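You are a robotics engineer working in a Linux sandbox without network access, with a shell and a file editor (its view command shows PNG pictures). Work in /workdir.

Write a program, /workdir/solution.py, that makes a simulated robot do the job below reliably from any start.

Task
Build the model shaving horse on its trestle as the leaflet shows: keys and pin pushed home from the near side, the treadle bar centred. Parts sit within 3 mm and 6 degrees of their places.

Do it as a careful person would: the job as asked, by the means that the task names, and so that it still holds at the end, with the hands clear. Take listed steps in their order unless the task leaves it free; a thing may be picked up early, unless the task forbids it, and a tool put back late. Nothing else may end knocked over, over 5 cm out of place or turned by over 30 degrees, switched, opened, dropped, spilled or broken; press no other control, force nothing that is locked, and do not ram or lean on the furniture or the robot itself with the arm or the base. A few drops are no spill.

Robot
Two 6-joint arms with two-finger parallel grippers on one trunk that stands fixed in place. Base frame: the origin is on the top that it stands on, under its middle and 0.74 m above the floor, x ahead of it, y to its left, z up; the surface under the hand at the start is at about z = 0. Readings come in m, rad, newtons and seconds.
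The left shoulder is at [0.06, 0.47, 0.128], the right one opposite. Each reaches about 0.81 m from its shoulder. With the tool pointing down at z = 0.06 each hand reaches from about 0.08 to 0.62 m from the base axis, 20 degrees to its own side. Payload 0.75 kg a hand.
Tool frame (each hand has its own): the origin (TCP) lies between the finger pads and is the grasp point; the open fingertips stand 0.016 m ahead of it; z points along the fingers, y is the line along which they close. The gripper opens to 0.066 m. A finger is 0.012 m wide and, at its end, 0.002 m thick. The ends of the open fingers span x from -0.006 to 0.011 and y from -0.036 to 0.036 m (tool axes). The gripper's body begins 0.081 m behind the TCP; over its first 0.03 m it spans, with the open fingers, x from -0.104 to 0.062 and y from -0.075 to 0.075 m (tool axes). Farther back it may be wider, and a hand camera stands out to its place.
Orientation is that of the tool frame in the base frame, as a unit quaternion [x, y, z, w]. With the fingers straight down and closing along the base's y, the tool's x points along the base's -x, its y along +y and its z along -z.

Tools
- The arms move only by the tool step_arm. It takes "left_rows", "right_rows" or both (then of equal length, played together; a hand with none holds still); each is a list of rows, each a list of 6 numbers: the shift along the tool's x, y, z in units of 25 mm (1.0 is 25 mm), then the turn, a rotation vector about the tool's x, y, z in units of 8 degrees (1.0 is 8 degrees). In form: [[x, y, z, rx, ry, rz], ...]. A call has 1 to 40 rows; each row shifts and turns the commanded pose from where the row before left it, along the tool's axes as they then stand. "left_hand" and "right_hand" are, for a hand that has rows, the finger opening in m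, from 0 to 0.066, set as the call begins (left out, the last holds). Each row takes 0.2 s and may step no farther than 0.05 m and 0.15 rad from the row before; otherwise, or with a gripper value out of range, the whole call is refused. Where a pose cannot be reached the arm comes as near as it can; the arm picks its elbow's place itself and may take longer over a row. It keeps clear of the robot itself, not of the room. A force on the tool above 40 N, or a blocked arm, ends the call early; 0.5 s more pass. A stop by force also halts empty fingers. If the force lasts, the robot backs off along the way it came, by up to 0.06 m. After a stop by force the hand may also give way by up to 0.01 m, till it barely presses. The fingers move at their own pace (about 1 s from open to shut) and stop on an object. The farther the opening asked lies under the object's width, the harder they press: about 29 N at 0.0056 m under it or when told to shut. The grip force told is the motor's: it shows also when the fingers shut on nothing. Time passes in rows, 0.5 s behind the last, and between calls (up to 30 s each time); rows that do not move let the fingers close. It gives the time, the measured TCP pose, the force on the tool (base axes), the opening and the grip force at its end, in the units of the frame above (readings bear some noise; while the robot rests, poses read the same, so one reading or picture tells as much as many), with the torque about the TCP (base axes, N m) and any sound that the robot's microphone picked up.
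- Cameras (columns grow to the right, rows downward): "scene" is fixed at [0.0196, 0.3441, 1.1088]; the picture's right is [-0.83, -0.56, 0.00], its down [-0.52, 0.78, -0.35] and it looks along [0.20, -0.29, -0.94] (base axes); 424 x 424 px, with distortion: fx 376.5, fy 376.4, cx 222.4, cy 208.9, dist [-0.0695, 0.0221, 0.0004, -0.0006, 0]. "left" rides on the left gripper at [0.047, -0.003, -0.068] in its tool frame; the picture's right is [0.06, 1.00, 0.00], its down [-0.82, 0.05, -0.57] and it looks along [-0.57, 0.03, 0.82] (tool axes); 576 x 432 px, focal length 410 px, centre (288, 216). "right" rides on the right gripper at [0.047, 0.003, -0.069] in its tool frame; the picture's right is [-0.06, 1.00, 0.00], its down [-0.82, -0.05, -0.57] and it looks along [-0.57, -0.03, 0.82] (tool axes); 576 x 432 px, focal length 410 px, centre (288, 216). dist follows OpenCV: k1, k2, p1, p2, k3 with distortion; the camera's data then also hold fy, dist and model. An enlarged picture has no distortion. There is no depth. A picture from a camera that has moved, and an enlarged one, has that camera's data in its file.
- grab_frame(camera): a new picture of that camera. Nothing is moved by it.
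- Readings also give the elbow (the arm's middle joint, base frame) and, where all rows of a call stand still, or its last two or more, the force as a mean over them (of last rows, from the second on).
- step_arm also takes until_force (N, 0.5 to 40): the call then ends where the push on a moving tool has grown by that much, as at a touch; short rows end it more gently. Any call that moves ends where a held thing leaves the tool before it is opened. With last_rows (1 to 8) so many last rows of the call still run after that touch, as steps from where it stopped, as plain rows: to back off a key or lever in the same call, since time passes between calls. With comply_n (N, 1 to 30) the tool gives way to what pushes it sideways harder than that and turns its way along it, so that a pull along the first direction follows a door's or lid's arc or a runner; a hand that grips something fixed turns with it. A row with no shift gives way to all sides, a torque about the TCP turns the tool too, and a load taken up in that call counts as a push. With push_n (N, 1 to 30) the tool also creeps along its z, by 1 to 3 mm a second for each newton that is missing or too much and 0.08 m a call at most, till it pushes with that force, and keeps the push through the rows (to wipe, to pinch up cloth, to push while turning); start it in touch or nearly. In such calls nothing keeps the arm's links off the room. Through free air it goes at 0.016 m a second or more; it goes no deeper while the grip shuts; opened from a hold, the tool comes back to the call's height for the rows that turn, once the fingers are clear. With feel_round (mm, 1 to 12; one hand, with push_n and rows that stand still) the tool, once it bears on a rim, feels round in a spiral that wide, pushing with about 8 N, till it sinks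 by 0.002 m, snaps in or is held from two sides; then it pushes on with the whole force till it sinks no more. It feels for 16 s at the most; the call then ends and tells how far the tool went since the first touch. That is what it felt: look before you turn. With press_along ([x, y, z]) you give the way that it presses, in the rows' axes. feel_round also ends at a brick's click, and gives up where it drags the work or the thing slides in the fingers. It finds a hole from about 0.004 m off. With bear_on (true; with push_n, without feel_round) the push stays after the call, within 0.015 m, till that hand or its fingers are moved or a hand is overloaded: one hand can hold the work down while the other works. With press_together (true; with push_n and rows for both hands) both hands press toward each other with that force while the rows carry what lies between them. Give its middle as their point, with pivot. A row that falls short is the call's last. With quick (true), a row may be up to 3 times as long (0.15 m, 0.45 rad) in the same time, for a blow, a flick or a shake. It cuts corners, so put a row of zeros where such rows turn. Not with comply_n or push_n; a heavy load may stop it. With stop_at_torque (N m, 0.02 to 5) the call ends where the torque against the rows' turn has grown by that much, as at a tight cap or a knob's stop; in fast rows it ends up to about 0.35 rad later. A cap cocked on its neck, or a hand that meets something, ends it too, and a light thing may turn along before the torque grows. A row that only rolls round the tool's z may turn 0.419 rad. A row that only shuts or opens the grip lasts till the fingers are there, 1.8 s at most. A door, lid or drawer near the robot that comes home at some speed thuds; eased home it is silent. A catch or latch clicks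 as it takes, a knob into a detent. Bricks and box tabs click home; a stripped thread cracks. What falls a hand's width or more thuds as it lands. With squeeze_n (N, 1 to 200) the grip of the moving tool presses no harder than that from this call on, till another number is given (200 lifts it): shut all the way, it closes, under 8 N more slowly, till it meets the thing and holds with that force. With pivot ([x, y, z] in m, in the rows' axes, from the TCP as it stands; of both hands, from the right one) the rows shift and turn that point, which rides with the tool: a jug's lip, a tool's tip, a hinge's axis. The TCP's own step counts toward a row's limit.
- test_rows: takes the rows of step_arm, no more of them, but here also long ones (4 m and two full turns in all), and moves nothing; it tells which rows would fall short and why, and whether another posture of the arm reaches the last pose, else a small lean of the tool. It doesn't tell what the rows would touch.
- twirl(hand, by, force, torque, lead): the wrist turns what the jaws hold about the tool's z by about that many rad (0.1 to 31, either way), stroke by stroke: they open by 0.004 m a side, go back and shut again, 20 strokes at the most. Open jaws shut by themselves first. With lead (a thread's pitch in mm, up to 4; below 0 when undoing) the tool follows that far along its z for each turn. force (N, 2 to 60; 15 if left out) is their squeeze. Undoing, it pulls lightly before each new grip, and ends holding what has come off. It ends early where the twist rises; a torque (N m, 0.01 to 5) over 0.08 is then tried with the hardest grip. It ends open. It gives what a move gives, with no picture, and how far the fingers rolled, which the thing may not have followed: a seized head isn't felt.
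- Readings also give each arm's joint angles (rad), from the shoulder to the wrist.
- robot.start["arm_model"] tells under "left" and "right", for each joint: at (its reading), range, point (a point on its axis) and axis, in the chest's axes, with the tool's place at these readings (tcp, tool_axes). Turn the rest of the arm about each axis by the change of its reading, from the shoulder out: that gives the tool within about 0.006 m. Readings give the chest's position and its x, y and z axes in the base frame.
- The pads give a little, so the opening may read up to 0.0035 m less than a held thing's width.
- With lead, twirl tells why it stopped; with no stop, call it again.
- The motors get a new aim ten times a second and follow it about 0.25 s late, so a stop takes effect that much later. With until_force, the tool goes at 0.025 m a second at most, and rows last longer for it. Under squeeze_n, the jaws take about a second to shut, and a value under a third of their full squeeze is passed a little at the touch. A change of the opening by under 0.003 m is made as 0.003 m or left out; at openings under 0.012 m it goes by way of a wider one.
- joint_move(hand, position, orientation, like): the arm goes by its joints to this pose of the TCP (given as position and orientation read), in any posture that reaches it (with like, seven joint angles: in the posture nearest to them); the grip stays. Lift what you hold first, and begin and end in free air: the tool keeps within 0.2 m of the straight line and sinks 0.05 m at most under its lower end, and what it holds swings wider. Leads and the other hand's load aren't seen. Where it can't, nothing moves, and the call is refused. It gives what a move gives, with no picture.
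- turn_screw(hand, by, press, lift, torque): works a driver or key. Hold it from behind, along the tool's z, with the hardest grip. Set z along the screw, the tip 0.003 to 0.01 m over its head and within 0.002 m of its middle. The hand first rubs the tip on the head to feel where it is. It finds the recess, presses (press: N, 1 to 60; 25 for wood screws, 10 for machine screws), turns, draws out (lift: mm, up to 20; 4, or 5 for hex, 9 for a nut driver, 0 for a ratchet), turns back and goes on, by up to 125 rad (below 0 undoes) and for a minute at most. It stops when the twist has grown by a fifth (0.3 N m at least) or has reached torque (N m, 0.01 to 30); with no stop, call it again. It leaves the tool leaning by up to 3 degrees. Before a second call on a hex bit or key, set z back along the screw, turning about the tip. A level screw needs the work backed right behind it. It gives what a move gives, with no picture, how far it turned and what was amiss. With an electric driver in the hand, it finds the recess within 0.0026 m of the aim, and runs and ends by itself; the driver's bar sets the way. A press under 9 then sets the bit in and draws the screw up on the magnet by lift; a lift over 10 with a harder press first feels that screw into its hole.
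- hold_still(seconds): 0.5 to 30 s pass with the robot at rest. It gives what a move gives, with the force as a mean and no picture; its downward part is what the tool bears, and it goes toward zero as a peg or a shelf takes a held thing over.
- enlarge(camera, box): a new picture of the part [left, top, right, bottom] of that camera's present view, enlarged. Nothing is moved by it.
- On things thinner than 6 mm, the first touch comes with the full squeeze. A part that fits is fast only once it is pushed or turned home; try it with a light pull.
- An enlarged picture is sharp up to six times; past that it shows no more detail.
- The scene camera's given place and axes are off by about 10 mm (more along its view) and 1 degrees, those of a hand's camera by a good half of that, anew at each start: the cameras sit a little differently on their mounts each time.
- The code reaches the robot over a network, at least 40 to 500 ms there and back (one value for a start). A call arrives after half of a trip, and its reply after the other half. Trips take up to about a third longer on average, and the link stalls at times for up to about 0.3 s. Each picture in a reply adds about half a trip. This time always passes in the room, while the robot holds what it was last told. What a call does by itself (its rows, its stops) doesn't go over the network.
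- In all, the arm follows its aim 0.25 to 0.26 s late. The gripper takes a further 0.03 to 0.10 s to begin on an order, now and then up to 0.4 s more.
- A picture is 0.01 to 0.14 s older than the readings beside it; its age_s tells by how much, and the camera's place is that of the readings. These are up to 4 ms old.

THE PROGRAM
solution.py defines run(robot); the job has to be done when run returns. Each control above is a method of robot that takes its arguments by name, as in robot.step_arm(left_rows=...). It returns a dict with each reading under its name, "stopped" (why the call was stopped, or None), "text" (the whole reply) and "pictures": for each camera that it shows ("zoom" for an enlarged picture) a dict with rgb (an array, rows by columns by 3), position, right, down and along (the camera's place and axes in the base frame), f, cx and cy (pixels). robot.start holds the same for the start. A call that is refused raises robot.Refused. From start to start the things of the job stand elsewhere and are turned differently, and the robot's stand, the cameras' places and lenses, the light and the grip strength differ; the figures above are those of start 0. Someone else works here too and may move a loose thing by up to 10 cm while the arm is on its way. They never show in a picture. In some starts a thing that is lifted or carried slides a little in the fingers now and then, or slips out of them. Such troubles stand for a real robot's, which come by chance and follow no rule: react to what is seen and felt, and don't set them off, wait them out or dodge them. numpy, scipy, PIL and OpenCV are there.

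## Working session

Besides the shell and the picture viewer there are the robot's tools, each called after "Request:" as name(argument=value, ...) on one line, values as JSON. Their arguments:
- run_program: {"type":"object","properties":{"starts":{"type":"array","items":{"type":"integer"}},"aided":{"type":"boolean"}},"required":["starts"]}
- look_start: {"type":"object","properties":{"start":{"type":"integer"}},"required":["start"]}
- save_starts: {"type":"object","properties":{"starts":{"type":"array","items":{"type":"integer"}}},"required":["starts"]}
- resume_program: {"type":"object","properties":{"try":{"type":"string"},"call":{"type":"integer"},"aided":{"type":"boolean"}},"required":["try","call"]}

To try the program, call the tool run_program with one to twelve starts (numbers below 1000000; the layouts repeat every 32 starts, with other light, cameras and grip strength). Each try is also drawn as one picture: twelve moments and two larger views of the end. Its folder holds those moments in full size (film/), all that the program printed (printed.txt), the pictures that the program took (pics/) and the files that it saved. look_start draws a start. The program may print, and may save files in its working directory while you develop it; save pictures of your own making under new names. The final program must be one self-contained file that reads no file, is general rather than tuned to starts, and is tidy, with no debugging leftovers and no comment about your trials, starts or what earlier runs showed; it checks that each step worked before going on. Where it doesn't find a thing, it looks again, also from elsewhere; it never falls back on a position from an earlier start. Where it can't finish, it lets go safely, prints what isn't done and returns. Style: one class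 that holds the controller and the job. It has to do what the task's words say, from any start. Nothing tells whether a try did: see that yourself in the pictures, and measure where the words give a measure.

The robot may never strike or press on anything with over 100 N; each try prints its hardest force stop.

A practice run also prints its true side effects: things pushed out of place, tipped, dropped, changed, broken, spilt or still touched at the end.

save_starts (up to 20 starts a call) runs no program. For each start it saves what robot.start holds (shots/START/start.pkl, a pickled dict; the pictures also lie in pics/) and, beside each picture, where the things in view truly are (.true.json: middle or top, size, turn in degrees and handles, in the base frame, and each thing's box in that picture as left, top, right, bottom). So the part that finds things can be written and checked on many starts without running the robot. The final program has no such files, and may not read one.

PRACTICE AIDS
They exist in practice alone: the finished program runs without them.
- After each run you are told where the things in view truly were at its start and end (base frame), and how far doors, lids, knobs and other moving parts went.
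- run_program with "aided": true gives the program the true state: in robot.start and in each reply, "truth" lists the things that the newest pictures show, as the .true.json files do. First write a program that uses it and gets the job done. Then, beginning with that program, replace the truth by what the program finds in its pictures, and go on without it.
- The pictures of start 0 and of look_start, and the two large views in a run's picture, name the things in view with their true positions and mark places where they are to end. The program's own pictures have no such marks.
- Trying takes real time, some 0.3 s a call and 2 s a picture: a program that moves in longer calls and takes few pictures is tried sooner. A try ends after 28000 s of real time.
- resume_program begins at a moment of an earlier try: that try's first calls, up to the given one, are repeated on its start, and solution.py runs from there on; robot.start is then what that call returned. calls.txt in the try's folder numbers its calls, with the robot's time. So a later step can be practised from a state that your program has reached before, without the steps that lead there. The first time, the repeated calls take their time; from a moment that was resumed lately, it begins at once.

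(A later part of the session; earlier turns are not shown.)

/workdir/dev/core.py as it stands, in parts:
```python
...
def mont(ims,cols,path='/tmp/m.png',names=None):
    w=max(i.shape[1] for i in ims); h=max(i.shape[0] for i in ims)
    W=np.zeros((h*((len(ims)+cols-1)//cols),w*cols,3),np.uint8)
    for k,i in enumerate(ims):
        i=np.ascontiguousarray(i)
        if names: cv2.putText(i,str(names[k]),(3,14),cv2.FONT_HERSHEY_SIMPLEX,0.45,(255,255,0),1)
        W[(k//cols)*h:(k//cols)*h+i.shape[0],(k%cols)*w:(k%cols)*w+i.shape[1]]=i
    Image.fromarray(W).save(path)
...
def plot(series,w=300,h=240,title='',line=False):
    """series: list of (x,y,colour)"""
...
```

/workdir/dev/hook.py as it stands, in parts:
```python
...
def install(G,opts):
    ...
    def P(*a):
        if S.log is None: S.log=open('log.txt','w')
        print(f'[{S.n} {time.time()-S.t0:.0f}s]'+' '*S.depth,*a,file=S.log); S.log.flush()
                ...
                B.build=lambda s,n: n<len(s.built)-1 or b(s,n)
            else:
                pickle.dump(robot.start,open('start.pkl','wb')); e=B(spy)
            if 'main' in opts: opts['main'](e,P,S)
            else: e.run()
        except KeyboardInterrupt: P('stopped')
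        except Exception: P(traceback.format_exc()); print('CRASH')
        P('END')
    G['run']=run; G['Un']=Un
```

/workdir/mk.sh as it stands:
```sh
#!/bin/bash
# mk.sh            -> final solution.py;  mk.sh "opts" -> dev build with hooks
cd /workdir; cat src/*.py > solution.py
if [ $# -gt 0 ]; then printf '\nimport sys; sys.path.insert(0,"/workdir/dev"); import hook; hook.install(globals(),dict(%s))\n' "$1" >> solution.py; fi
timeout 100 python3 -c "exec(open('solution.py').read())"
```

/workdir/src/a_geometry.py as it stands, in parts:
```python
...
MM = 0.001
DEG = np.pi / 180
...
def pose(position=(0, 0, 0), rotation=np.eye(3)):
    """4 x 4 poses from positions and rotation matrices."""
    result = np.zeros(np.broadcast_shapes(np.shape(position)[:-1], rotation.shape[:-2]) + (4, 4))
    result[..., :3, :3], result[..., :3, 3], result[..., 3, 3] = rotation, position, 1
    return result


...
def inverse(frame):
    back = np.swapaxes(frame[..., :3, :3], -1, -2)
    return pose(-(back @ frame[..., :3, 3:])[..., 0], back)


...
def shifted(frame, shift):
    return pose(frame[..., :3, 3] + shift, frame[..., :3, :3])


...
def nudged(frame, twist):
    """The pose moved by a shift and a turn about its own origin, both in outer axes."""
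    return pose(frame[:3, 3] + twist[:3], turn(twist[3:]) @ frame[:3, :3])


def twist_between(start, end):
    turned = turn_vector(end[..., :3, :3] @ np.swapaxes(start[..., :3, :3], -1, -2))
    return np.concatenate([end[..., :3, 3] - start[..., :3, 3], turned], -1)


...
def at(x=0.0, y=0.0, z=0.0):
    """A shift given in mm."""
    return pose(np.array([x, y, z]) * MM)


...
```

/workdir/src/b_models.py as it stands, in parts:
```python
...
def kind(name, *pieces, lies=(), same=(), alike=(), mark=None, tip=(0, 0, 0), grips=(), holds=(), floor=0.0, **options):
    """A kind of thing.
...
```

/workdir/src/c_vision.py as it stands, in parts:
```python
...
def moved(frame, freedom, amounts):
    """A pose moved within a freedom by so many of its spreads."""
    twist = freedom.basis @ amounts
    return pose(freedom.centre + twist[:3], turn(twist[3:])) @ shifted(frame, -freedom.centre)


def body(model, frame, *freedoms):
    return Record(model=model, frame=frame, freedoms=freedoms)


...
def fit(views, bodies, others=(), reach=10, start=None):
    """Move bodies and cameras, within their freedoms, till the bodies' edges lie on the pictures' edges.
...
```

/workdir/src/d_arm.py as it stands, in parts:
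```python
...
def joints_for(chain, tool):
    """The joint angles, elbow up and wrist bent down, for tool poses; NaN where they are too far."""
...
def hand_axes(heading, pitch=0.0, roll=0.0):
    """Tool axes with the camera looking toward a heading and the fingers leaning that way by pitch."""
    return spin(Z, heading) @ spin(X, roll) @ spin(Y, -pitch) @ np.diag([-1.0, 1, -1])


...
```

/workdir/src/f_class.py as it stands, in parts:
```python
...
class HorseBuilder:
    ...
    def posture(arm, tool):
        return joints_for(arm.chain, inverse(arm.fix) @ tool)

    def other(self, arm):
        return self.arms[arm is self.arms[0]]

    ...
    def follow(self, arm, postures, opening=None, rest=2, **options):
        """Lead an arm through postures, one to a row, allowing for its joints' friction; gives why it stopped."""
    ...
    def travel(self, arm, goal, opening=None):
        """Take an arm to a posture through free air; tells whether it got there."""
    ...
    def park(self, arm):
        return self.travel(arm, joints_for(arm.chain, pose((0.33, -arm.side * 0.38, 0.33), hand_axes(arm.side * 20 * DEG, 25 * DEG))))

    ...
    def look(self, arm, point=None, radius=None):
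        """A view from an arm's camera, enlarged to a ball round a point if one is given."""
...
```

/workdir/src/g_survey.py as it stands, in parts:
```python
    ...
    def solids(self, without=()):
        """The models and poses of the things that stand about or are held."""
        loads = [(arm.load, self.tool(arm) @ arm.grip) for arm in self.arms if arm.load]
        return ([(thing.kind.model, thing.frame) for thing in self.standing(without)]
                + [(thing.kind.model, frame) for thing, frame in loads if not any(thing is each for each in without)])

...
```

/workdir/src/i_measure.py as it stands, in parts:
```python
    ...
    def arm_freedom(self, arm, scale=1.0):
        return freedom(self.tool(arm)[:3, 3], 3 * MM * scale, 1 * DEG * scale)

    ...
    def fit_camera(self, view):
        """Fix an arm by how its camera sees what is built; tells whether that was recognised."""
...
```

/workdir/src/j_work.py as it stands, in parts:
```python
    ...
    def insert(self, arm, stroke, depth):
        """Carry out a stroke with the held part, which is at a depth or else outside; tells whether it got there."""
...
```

View /tmp/m.png

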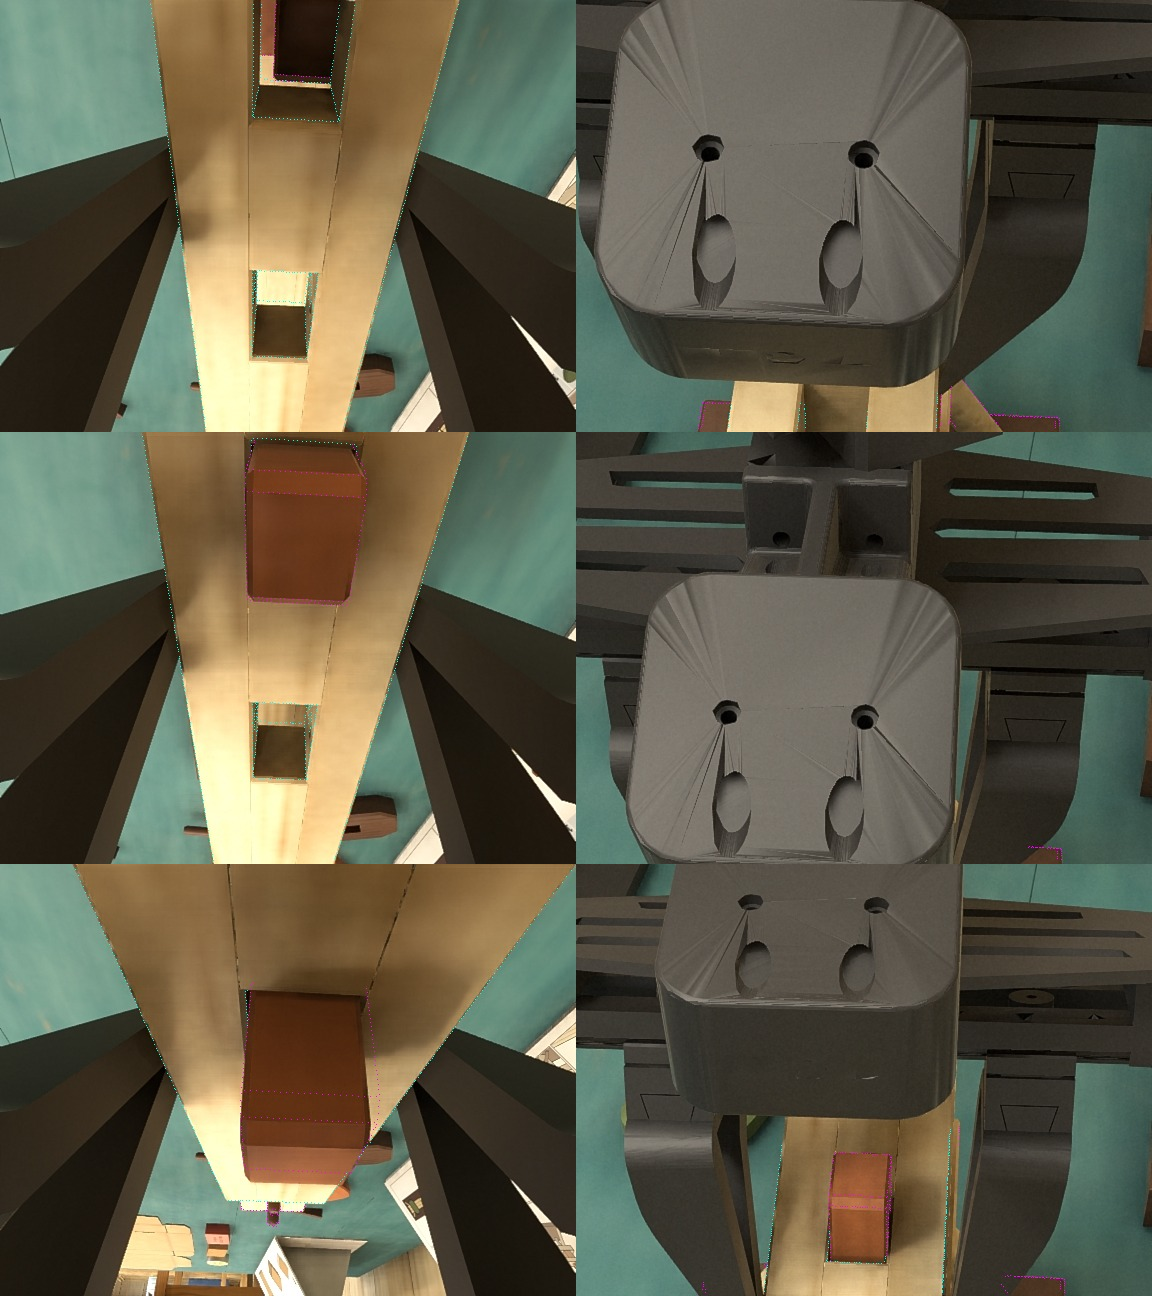

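```bash
cd /workdir && sed -i "s/    G\['run'\]=run; G\['Un'\]=Un/    G['run']=run; G['Un']=Un; S.G=G/" dev/hook.py && cat > dev/exp1.py <<'E'
import numpy as np,pickle
def main(e,P,S):
    globals().update({k:v for k,v in S.G.items() if k not in('main',)})
    rec=[]; rng=np.random.default_rng(1)
    L,R=e.arms
    def see(arm):
        v=e.look(arm); err=e.arm_freedom(arm,1.3)
        r=fit([v],[body(t.kind.model,t.frame,err) for t in e.built],e.solids(e.built),8)
        arm.fix=inverse(moved(np.eye(4),err,r.amounts))@arm.fix
    T=e.trestle.frame
    cases=[(L,T@at(-28,0,215)@pose(rotation=hand_axes(0)),-Z),(R,T@at(130,0,165)@pose(rotation=hand_axes(np.pi)),-Z),(L,T@at(-95,-65,165)@pose(rotation=hand_axes(np.pi/2,25*DEG)),T[:3,1])]
    for ci,(arm,tool,way) in enumerate(cases):
        e.park(e.other(arm))
        if not e.travel(arm,joints_for(arm.chain,shifted(tool,-way*.02))): P('no travel',ci); continue
        e.fit_camera(e.look(arm))
        for strat,(back,least,n,rest) in enumerate([(6,.008,3,2),(4,.005,2,2),(6,.008,6,4)]):
            bias=np.zeros(6)
            for k in range(9):
                tgt=nudged(tool,np.r_[rng.normal(0,1*MM,3),rng.normal(0,.3*DEG,3)])
                goal=e.posture(arm,tgt); run=goal-e.posture(arm,shifted(tgt,-way*back*MM))
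                if k==0: sg=np.where(run<0,-1,1)
                run=sg*np.maximum(np.abs(run),least)
                e.follow(arm,[goal+bias-run]*2+[goal+bias-run*(1-(i+1)/n) for i in range(n)],rest=rest)
                a=twist_between(tgt,e.tool(arm)); bias=arm.aim-arm.joints; j=arm.joints; see(arm); b=twist_between(tgt,e.tool(arm))
                c=np.full(6,np.nan)
                if k%3==2:
                    t0=e.tool(arm); d=e.posture(arm,shifted(t0,way*4*MM))-arm.joints; a0=arm.aim
                    d=np.where(d*sg>0,d,0)
                    e.follow(arm,[a0+d/2,a0+d]); see(arm); c=twist_between(shifted(t0,way*4*MM),e.tool(arm))
                rec.append((ci,strat,k,a,b,c,bias,j))
                P(ci,strat,k,'read',a[:3]/MM,'seen',b[:3]/MM,b[3:]/DEG,'on',c[:3]/MM,'bias',(bias*1000).round(1))
        e.park(arm)
    pickle.dump(rec,open('rec.pkl','wb'))
E
./mk.sh "state='/workdir/runs/022_start3/state174.pkl',n0=174,main=__import__('exp1').main"; sed -n '170,176p' runs/022_start3/calls.txt | cut -c1-150
```

```text
170 362.9 s step_arm
171 365.3 s step_arm
172 365.5 s grab_frame
173 365.8 s enlarge
174 367.3 s hold_still
175 372.8 s step_arm
176 376.4 s step_arm
```

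Request:
resume_program(try="022_start3", call=174)

```text
start 3: the program ran to its end; ended at 682 s after 228 calls; force stops 0; side effects: none; picture: runs/023_start3/film.png
truly, at the start (base frame, m): model trestle middle [0.342, 0.025, 0.064], turned -84.0 degrees; cherry riser middle [0.474, 0.131, 0.045], turned 76.0 degrees; cherry riser middle [0.615, 0.489, 0.045], turned -120.0 degrees; slotted bridge middle [0.362, 0.381, 0.01], turned -96.0 degrees; walnut horse head middle [0.466, -0.236, 0.011], turned 19.0 degrees; brass pivot pin middle [0.346, -0.236, 0.016], turned -91.0 degrees; walnut treadle bar middle [0.348, -0.278, 0.016], turned -91.0 degrees; tapered walnut key middle [0.347, -0.32, 0.017], turned -91.0 degrees; tapered walnut key middle [0.187, -0.346, 0.005], turned 54.0 degrees; tapered walnut key middle [0.455, -0.497, 0.005], turned 89.0 degrees; cherry seat board middle [0.454, -0.371, 0.007], turned -137.0 degrees; green leather seat pad middle [0.232, 0.323, 0.008], turned -16.0 degrees; pin rest middle [0.347, -0.32, 0.007], turned -91.0 degrees; leaflet middle [0.637, -0.144, 0.133], turned -91.0 degrees; slotted block middle [0.447, 0.37, 0.012], turned -90.0 degrees
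truly, at the end (base frame, m): model trestle middle [0.342, 0.025, 0.064], turned -84.0 degrees; cherry riser middle [0.326, 0.179, 0.136], turned -83.0 degrees; cherry riser middle [0.332, 0.119, 0.136], turned -84.0 degrees; slotted bridge middle [0.362, 0.381, 0.01], turned -96.0 degrees; maple lever middle [0.447, 0.31, 0.105], turned -90.0 degrees; walnut horse head middle [0.466, -0.236, 0.011], turned 19.0 degrees; brass pivot pin middle [0.346, -0.236, 0.016], turned -91.0 degrees; walnut treadle bar middle [0.348, -0.278, 0.016], turned -91.0 degrees; tapered walnut key middle [0.347, -0.32, 0.017], turned -91.0 degrees; tapered walnut key middle [0.187, -0.346, 0.005], turned 54.0 degrees; cherry seat board middle [0.454, -0.371, 0.007], turned -137.0 degrees; green leather seat pad middle [0.232, 0.323, 0.008], turned -16.0 degrees; pin rest middle [0.347, -0.32, 0.007], turned -91.0 degrees; slotted block middle [0.447, 0.37, 0.012], turned -90.0 degrees; paint carton middle [0.319, -0.655, 0.01], turned -86.0 degrees; tan card box left front ear middle [0.243, -0.666, 0.002], turned to -0.0 degrees (shut 90.0, open 0.0)
truly, parts that move: tan card box left front ear turns from 90 (shut) to 0 (open) degrees: -0 at the start, -0 to -0 on the way, -0 at the end; tan card box inner wall turns from 90 (shut) to 0 (open) degrees: -0 at the start, -0 to -0 on the way, -0 at the end
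```

```bash
cd /workdir && cut -c1-190 runs/023_start3/log.txt | sed 's/\[ *nan *nan *nan\]//' | head -100
```

```text
[177 103s] - fit_camera True L  sh 0.85 [ 0.38 -0.18  0.11][-0.06  0.12 -0.08] 
[179 104s] 0 0 0 read [ 1.47  0.73 -1.25] seen [ 1.52  1.01 -1.42] [ 0.23  0.12 -0.13] on  bias [ 3.2 -6.   6.   0.1 -5.7  5.1]
[181 104s] 0 0 1 read [ 0.42 -0.92 -1.09] seen [ 0.36 -0.88 -1.09] [ 0.18 -0.17  0.27] on  bias [  0.9 -11.1  10.9   5.5  -6.3  -1.1]
[185 106s] 0 0 2 read [-0.01  0.73  0.16] seen [0.26 0.65 0.11] [-0.24  0.13 -0.29] on [-0.12  0.4   0.91] bias [ 3.7 -6.6  3.9  0.1 -2.6  6.1]
[187 107s] 0 0 3 read [-1.03  0.96 -0.44] seen [-0.91  1.03 -0.33] [ 0.12 -0.24  0.16] on  bias [  1.5   1.8 -11.9   4.    5.2   2.3]
[189 108s] 0 0 4 read [ 0.67 -1.05  1.14] seen [ 0.81 -0.94  0.9 ] [ 0.    0.11 -0.08] on  bias [ 1.5 -6.5  6.1  3.9 -4.6  3.9]
[193 110s] 0 0 5 read [-0.95  0.21 -0.24] seen [-0.93  0.11 -0.26] [-0.16  0.11  0.21] on [0.94 0.   1.69] bias [ 1.1 -2.1 -2.4  1.5 -0.4  0.3]
[195 111s] 0 0 6 read [ 0.32 -0.57  1.62] seen [ 0.31 -0.35  1.69] [-0.06 -0.01  0.05] on  bias [ 1.3 -4.9  8.   1.  -5.4  0.4]
[197 112s] 0 0 7 read [-0.26 -0.3  -2.11] seen [-0.45 -0.22 -1.64] [ 0.25  0.   -0.05] on  bias [-0.3 -7.5  5.1  3.2 -4.   0.2]
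[201 114s] 0 0 8 read [0.1  0.42 1.44] seen [0.15 0.14 0.84] [-0.18  0.2  -0.07] on [ 0.33 -0.32 -0.34] bias [ 2.3 -6.6  8.6 -1.9 -7.5  2.5]
[203 115s] 0 1 0 read [ 0.2  -0.34 -1.54] seen [ 0.49 -0.34 -1.55] [ 0.11 -0.02 -0.1 ] on  bias [-1.  -3.6  0.8  2.5 -0.1  1.9]
[205 116s] 0 1 1 read [-0.51  0.57 -0.33] seen [-0.66  0.5  -0.45] [ 0.32  0.09 -0.01] on  bias [-1.4 -4.2  0.9  2.9 -4.2  1.3]
[209 118s] 0 1 2 read [-0.42  0.29  0.86] seen [-0.44  0.17  1.04] [-0.09 -0.18  0.15] on [ 0.77 -0.29  1.45] bias [-2.8  0.3 -3.9  5.6 -1.3 -1.6]
[211 119s] 0 1 3 read [ 1.1  -1.27 -0.97] seen [ 1.22 -1.26 -0.99] [-0.07  0.05  0.08] on  bias [-1.7 -7.5  6.1  4.  -3.2 -1.2]
[213 120s] 0 1 4 read [ 0.29  0.38 -0.05] seen [ 0.25  0.5  -0.08] [ 0.05  0.1  -0.03] on  bias [-0.1 -8.4  7.5  2.2 -5.3  0.6]
[217 121s] 0 1 5 read [ 0.66  0.04 -0.47] seen [ 0.54  0.03 -0.6 ] [-0.12 -0.13  0.07] on [-0.07  0.32  0.31] bias [ 0.2 -6.5  2.7  4.3  0.5 -0.6]
[219 122s] 0 1 6 read [-1.15  0.38  0.84] seen [-1.62  0.24  0.78] [ 0.1   0.29 -0.07] on  bias [ 0.6 -4.9  2.7 -0.6 -3.6 -1.7]
[221 123s] 0 1 7 read [-0.52  0.38 -0.45] seen [-0.15  0.3  -0.28] [ 0.01 -0.24 -0.03] on  bias [-1.9 -0.4 -6.5  4.7  1.7 -1.5]
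[225 125s] 0 1 8 read [-0.18 -0.1   0.56] seen [-0.1   0.18  0.49] [-0.16  0.19  0.01] on [ 0.56 -0.13  0.05] bias [-0.4 -0.  -5.2 -0.2  0.9 -0.5]
[227 126s] 0 2 0 read [ 0.37  0.2  -1.85] seen [ 0.26  0.39 -1.97] [ 0.47 -0.03 -0.03] on  bias [-0.9 -4.1  0.6  4.6 -2.   0.7]
[229 127s] 0 2 1 read [-0.58 -0.02  1.79] seen [-0.4  -0.04  2.04] [-0.2  -0.06 -0.11] on  bias [-1.2 -0.7  0.9  2.6 -2.2  0.8]
[233 129s] 0 2 2 read [-0.13  0.13 -0.4 ] seen [-0.06  0.05 -0.4 ] [0.03 0.06 0.08] on [ 0.64 -0.57  0.37] bias [-1.4 -1.3  0.6  3.1 -3.2 -0.1]
[235 130s] 0 2 3 read [-0.34 -0.23 -1.29] seen [-0.17 -0.21 -1.2 ] [ 0.08 -0.17  0.06] on  bias [-3.2 -0.4 -5.3  5.7  1.4 -1.2]
[237 132s] 0 2 4 read [0.29 0.5  1.41] seen [0.02 0.57 1.32] [-0.29  0.36  0.05] on  bias [ 1.2  0.5 -2.  -3.1 -1.8 -0.5]
[241 134s] 0 2 5 read [-1.42 -0.07  1.43] seen [-1.23 -0.3   1.35] [ 0.02 -0.1  -0.09] on [ 0.86  0.19 -0.6 ] bias [-2.2  4.1 -3.4 -0.7 -3.  -1.8]
[243 135s] 0 2 6 read [ 0.78 -0.69 -1.8 ] seen [ 0.58 -0.62 -1.66] [ 0.2  -0.09  0.05] on  bias [-2.7 -2.1  1.2  2.1 -3.7 -1.7]
[245 136s] 0 2 7 read [-0.48  0.55  0.49] seen [-0.4   0.58  0.4 ] [ 0.04 -0.14 -0.09] on  bias [-3.8  2.3 -4.8  4.5 -1.3 -0.9]
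[249 138s] 0 2 8 read [ 0.09 -0.36  0.57] seen [ 0.12 -0.39  0.55] [ 0.02 -0.   -0.01] on [ 0.77 -0.44 -0.95] bias [-4.2 -0.6  2.1  4.9 -5.6 -2.7]
[253 140s] - fit_camera True R  sh 0.81 [-0.55  1.01 -0.53][ 0.11 -0.22  0.03] 
[255 141s] 1 0 0 read [-0.26 -0.29 -3.65] seen [-0.26 -0.18 -3.4 ] [-0.14  0.22  0.22] on  bias [ 0.4 -1.5 -9.8 -1.2  8.3  4.5]
[257 142s] 1 0 1 read [ 1.42 -0.14 -0.36] seen [ 1.27 -0.38 -0.53] [ 0.02  0.03 -0.19] on  bias [ 3.5 -4.7 -6.  -2.4  7.6  3.4]
[261 144s] 1 0 2 read [-1.02 -0.11  0.77] seen [-0.91 -0.12  0.73] [-0.07 -0.09 -0.04] on [0.41 0.29 0.65] bias [ 0.4 -1.1 -9.1  1.1  8.   0.8]
[263 145s] 1 0 3 read [0.11 0.75 0.57] seen [0.23 0.7  0.55] [0.05 0.09 0.16] on  bias [ 0.9 -4.7 -1.6 -1.8  2.4  4.1]
[265 146s] 1 0 4 read [ 0.31 -0.4   0.12] seen [ 0.09 -0.31 -0.08] [-0.17 -0.13 -0.05] on  bias [ 0.5 -3.7 -2.7  1.6  3.1  1.9]
[269 148s] 1 0 5 read [ 0.39 -0.38 -0.8 ] seen [ 0.42 -0.38 -0.84] [ 0.11  0.27 -0.14] on [ 0.11 -0.    0.72] bias [ 2.8 -5.  -3.4 -1.2  3.5  2.7]
[271 149s] 1 0 6 read [-0.64  0.74  0.87] seen [-0.69  0.6   1.04] [ 0.01 -0.19  0.34] on  bias [-0.  -3.9 -2.2  0.6  3.2  3.8]
[273 150s] 1 0 7 read [-1.18 -0.64 -0.02] seen [-0.85 -0.49  0.05] [-0.08  0.07  0.02] on  bias [-1.6 -0.6 -7.5  1.8  3.3  4.5]
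[277 152s] 1 0 8 read [ 1.34  0.14 -0.36] seen [ 1.03  0.12 -0.23] [ 0.14  0.18 -0.25] on [0.33 0.18 0.85] bias [ 2.1 -4.8 -2.1 -2.2  1.6  3.5]
[279 153s] 1 1 0 read [ 0.97  0.03 -1.73] seen [ 1.12  0.04 -1.78] [-0.22  0.22  0.01] on  bias [ 1.8 -7.1  5.5 -0.6 -4.1  2.7]
[281 156s] 1 1 1 read [ 0.86 -0.14 -0.09] seen [ 0.89 -0.11  0.15] [-0.11 -0.04  0.13] on  bias [  2.6 -10.3  10.1   1.4  -7.5   5. ]
[285 159s] 1 1 2 read [-1.09 -0.7  -0.68] seen [-1.2  -0.61 -0.81] [ 0.18  0.21 -0.11] on [0.28 0.14 0.59] bias [ 4.1 -5.1 -0.3 -4.4 -1.4  4.7]
[287 160s] 1 1 3 read [-0.28  1.44  0.07] seen [-0.22  1.44  0.09] [ 0.02 -0.22 -0.  ] on  bias [ 0.8 -7.7  4.1 -2.1 -1.8  0.2]
[289 161s] 1 1 4 read [-0.52 -0.5  -1.48] seen [-0.74 -0.17 -2.12] [ 0.1   0.2  -0.01] on  bias [ 1.3 -4.4 -6.1 -3.7  6.1  1.9]
[293 163s] 1 1 5 read [-0.86 -0.47  1.  ] seen [-0.62 -0.45  1.52] [-0.31 -0.01  0.  ] on [0.36 0.2  0.51] bias [-0.6 -4.4 -2.8 -1.2 -2.  -0.5]
[295 164s] 1 1 6 read [ 1.61  0.42 -0.96] seen [ 1.18  0.46 -1.04] [ 0.35 -0.41  0.03] on  bias [ 0.8 -2.9 -8.4  0.6 11.   1.6]
[297 165s] 1 1 7 read [-1.6  -0.06  0.51] seen [-1.32 -0.11  0.5 ] [-0.17  0.41 -0.12] on  bias [-0.4 -3.7 -5.4 -2.8  2.4 -2.2]
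[301 167s] 1 1 8 read [ 1.12 -0.09  0.23] seen [ 1.29 -0.08  0.38] [-0.   -0.04  0.29] on [ 0.34 -0.14  0.18] bias [ 1.5 -6.5 -0.1 -2.7 -0.7  5.8]
[303 168s] 1 2 0 read [-0.41 -0.37 -3.61] seen [-0.69 -0.34 -3.47] [-0.23  0.1   0.31] on  bias [-0.5 -2.9 -7.6  0.8  5.2  2. ]
[305 169s] 1 2 1 read [0.28 0.19 1.23] seen [0.3  0.11 1.15] [ 0.07  0.03 -0.3 ] on  bias [ 0.1 -2.6 -3.8 -0.2  2.9 -1.8]
[309 171s] 1 2 2 read [-0.79 -0.71 -0.94] seen [-0.76 -0.72 -0.88] [-0.03  0.19  0.25] on [0.29 0.18 0.91] bias [  0.7  -0.6 -10.2  -2.4   4.8   4.2]
[311 173s] 1 2 3 read [0.18 0.55 0.57] seen [0.3  0.61 0.35] [-0.19 -0.08 -0.22] on  bias [-0.7 -4.2 -2.6 -0.1 -1.3 -1.2]
[313 174s] 1 2 4 read [ 0.52 -0.4   0.16] seen [ 0.34 -0.36  0.13] [0.25 0.09 0.18] on  bias [ 2.  -2.3 -5.  -3.4  1.6  4.4]
[317 176s] 1 2 5 read [0.03 0.21 0.18] seen [0.06 0.07 0.26] [ 0.05 -0.28  0.18] on [ 0.08 -0.1   0.2 ] bias [ 0.6  0.5 -8.8 -0.6  7.1  6.4]
[319 177s] 1 2 6 read [-0.58 -0.75  0.06] seen [-0.66 -0.89  0.03] [-0.19  0.08 -0.05] on  bias [  0.4   1.4 -10.1   0.1   4.    4.1]
[321 178s] 1 2 7 read [0.5  0.36 0.43] seen [0.66 0.39 0.46] [-0.    0.21 -0.11] on  bias [ 1.3 -2.6 -2.4 -1.3 -2.2  4.8]
[325 181s] 1 2 8 read [-0.22 -0.23  0.05] seen [-0.29 -0.13  0.2 ] [ 0.05 -0.22 -0.08] on [0.3  0.23 0.56] bias [ 0.3  0.6 -7.3  1.   2.2  2.1]
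[329 184s] - fit_camera True L  sh 0.83 [ 0.1  -0.56  0.49][-0.11  0.19  0.01] 
[331 185s] 2 0 0 read [-0.15 -2.23  1.13] seen [-0.11 -2.67  0.86] [ 0.24 -0.16  0.06] on  bias [-1.8 -5.4 11.3 -1.7 -5.5  4.5]
[333 186s] 2 0 1 read [-1.54  0.34  0.3 ] seen [-1.59  0.49  0.26] [-0.15  0.06  0.22] on  bias [-4.3 -1.6  7.7 -3.5 -5.4 -2.7]
[337 188s] 2 0 2 read [0.54 0.14 0.66] seen [0.59 0.14 0.58] [-0.15 -0.06  0.09] on [-0.46 -0.12 -0.21] bias [-2.4  0.4  7.5 -4.5 -3.6 -2.2]
[339 189s] 2 0 3 read [-0.7   0.05  0.08] seen [-0.57  0.38  0.35] [ 0.18 -0.29  0.07] on  bias [-6.7  0.   6.8  1.3 -6.6 -9.2]
[341 190s] 2 0 4 read [ 0.62  1.14 -0.15] seen [ 0.22  0.74 -0.16] [-0.15  0.03 -0.  ] on  bias [-3.4  3.6  1.9 -0.2 -2.5 -5.2]
[345 192s] 2 0 5 read [-0.76 -0.92 -0.44] seen [-0.49 -0.81 -0.42] [-0.    0.02 -0.07] on [ 0.51 -0.43  0.46] bias [-6.7  1.8  2.3  1.8 -1.8 -8.2]
[347 193s] 2 0 6 read [ 0.52 -0.19 -0.33] seen [ 0.51 -0.21 -0.38] [ 0.12  0.13 -0.01] on  bias [-4.2 -1.9  7.1 -2.1 -5.4 -0.6]
[349 194s] 2 0 7 read [-0.25  0.46  0.18] seen [-0.35  0.44  0.16] [-0.29 -0.07  0.12] on  bias [-4.8  2.5  1.4 -0.3 -0.4 -8.3]
[353 196s] 2 0 8 read [0.25 0.07 0.6 ] seen [0.2  0.03 0.53] [ 0.17 -0.06  0.07] on [-0.47  0.38 -0.03] bias [-4.7  1.6  4.5  0.3 -4.4 -6.5]
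[355 197s] 2 1 0 read [-1.83 -1.18  1.94] seen [-1.99 -1.25  2.08] [-0.25  0.35  0.14] on  bias [-3.1  0.7  7.1 -6.1 -7.  -2.6]
[357 198s] 2 1 1 read [ 0.27 -0.55  0.55] seen [ 0.39 -0.63  0.56] [-0.22 -0.24 -0.11] on  bias [-3.6  2.4  5.9 -3.8 -2.5 -3.1]
[361 200s] 2 1 2 read [ 0.52  0.78 -0.46] seen [ 0.57  0.98 -0.5 ] [ 0.15 -0.06 -0.03] on [-0.93 -0.11 -0.16] bias [-2.8  2.8  3.2 -1.1 -1.7 -0.7]
[363 201s] 2 1 3 read [-0.69  0.59 -0.71] seen [-0.5   0.6  -0.73] [0.05 0.12 0.46] on  bias [-3.2  1.3  3.6 -3.6 -6.5 -6.2]
[365 202s] 2 1 4 read [ 0.49 -1.21  0.77] seen [ 0.59 -1.25  0.77] [-0.4   0.04 -0.06] on  bias [-1.6  2.   5.7 -6.2 -1.5 -5.8]
[369 204s] 2 1 5 read [ 0.51  0.71 -0.46] seen [ 0.21  0.64 -0.54] [ 0.41 -0.08 -0.2 ] on [-0.83  0.06  0.71] bias [-2.1 -0.1  5.8 -1.5 -5.3 -2.4]
[371 205s] 2 1 6 read [-0.6  -1.49  0.63] seen [-0.69 -1.58  0.59] [-0.38  0.2   0.17] on  bias [-3.  -2.3 11.9 -5.8 -7.4 -3. ]
[373 206s] 2 1 7 read [-0.41 -0.08  0.83] seen [-0.48 -0.06  0.82] [ 0.1  -0.03 -0.21] on  bias [-4.1  0.1 11.5 -5.7 -7.1 -2.9]
[377 208s] 2 1 8 read [ 0.17  1.08 -0.43] seen [ 0.22  1.02 -0.31] [-0.05 -0.14  0.26] on [-0.32  0.4  -0.59] bias [-4.7  1.6  6.9 -1.1 -6.7 -9. ]
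[379 209s] 2 2 0 read [-1.52 -1.46  2.75] seen [-1.71 -1.37  2.64] [-0.42 -0.15  0.36] on  bias [ -5.1   2.5   5.6   0.   -4.6 -11.5]
[381 210s] 2 2 1 read [-0.72  0.9  -0.68] seen [-0.56  0.84 -0.55] [-0.06  0.22 -0.2 ] on  bias [-5.1  5.3  0.2 -1.8 -2.4 -8.7]
[385 212s] 2 2 2 read [ 0.08 -0.85 -0.26] seen [ 0.26 -0.56 -0.2 ] [ 0.37 -0.23  0.17] on [-0.36  0.17 -0.47] bias [ -7.9  -0.4   5.9   2.7  -8.1 -13.1]
[387 214s] 2 2 3 read [ 0.05 -0.7   0.48] seen [ 0.12 -0.66  0.41] [-0.05  0.06 -0.17] on  bias [ -7.7  -0.2   7.3   1.5  -6.3 -10. ]
[389 215s] 2 2 4 read [ 0.73  1.58 -0.09] seen [ 0.5   1.55 -0.06] [-0.1   0.01  0.1 ] on  bias [-4.2  3.7  2.1  0.7 -3.7 -9.9]
[393 217s] 2 2 5 read [-0.4  -1.49 -0.06] seen [-0.33 -1.32 -0.19] [ 0.06  0.15 -0.22] on [-0.77  0.42  0.1 ] bias [-5.5 -0.4  7.9 -1.5 -5.7 -5.9]
[395 218s] 2 2 6 read [-1.24  1.34 -0.15] seen [-1.28  1.42 -0.12] [ 0.16 -0.09  0.38] on  bias [ -8.3   1.8   4.4  -0.1 -10.6 -13. ]
[397 219s] 2 2 7 read [ 1.13 -0.2  -0.05] seen [ 1.14 -0.14  0.05] [-0.08  0.08 -0.12] on  bias [-5.8  1.3  4.6  0.4 -7.1 -8.2]
[401 221s] 2 2 8 read [-1.07  0.24 -1.02] seen [-0.91  0.19 -1.06] [-0.   -0.15 -0.27] on [0.44 0.52 0.12] bias [-8.8  3.5 -2.3  2.7 -2.2 -9.4]
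[402 223s] END
```

```bash
cd /workdir && cat > /tmp/a.py <<'E'
import sys; sys.path.insert(0,'dev')
from core import *
rec=pickle.load(open('runs/023_start3/rec.pkl','rb'))
ims=[]
for ci in range(3):
    r=[x for x in rec if x[0]==ci]
    J=np.array([x[7] for x in r]); A=J+np.array([x[6] for x in r]); m=J.mean(0); print(m)
    for j in range(6):
        k=np.arange(len(r))
        ims.append(plot([(k,(A[:,j]-m[j])*1e3,(255,0,0)),(k,(J[:,j]-m[j])*1e3,(0,0,255))],w=400,h=200,title=f'case{ci} j{j} aim red',line=True))
mont([ims[c*6+j] for j in range(6) for c in range(3)],3)
E
timeout 100 python3 /tmp/a.py
```

```text
[ 1.0121  0.5586  0.8051 -0.0409  1.7525 -0.4327]
[ 0.8849  0.3973  1.2312  0.0225  1.5085 -0.8039]
[ 1.2696  0.1221  1.698  -0.496   1.2328  1.5249]
```

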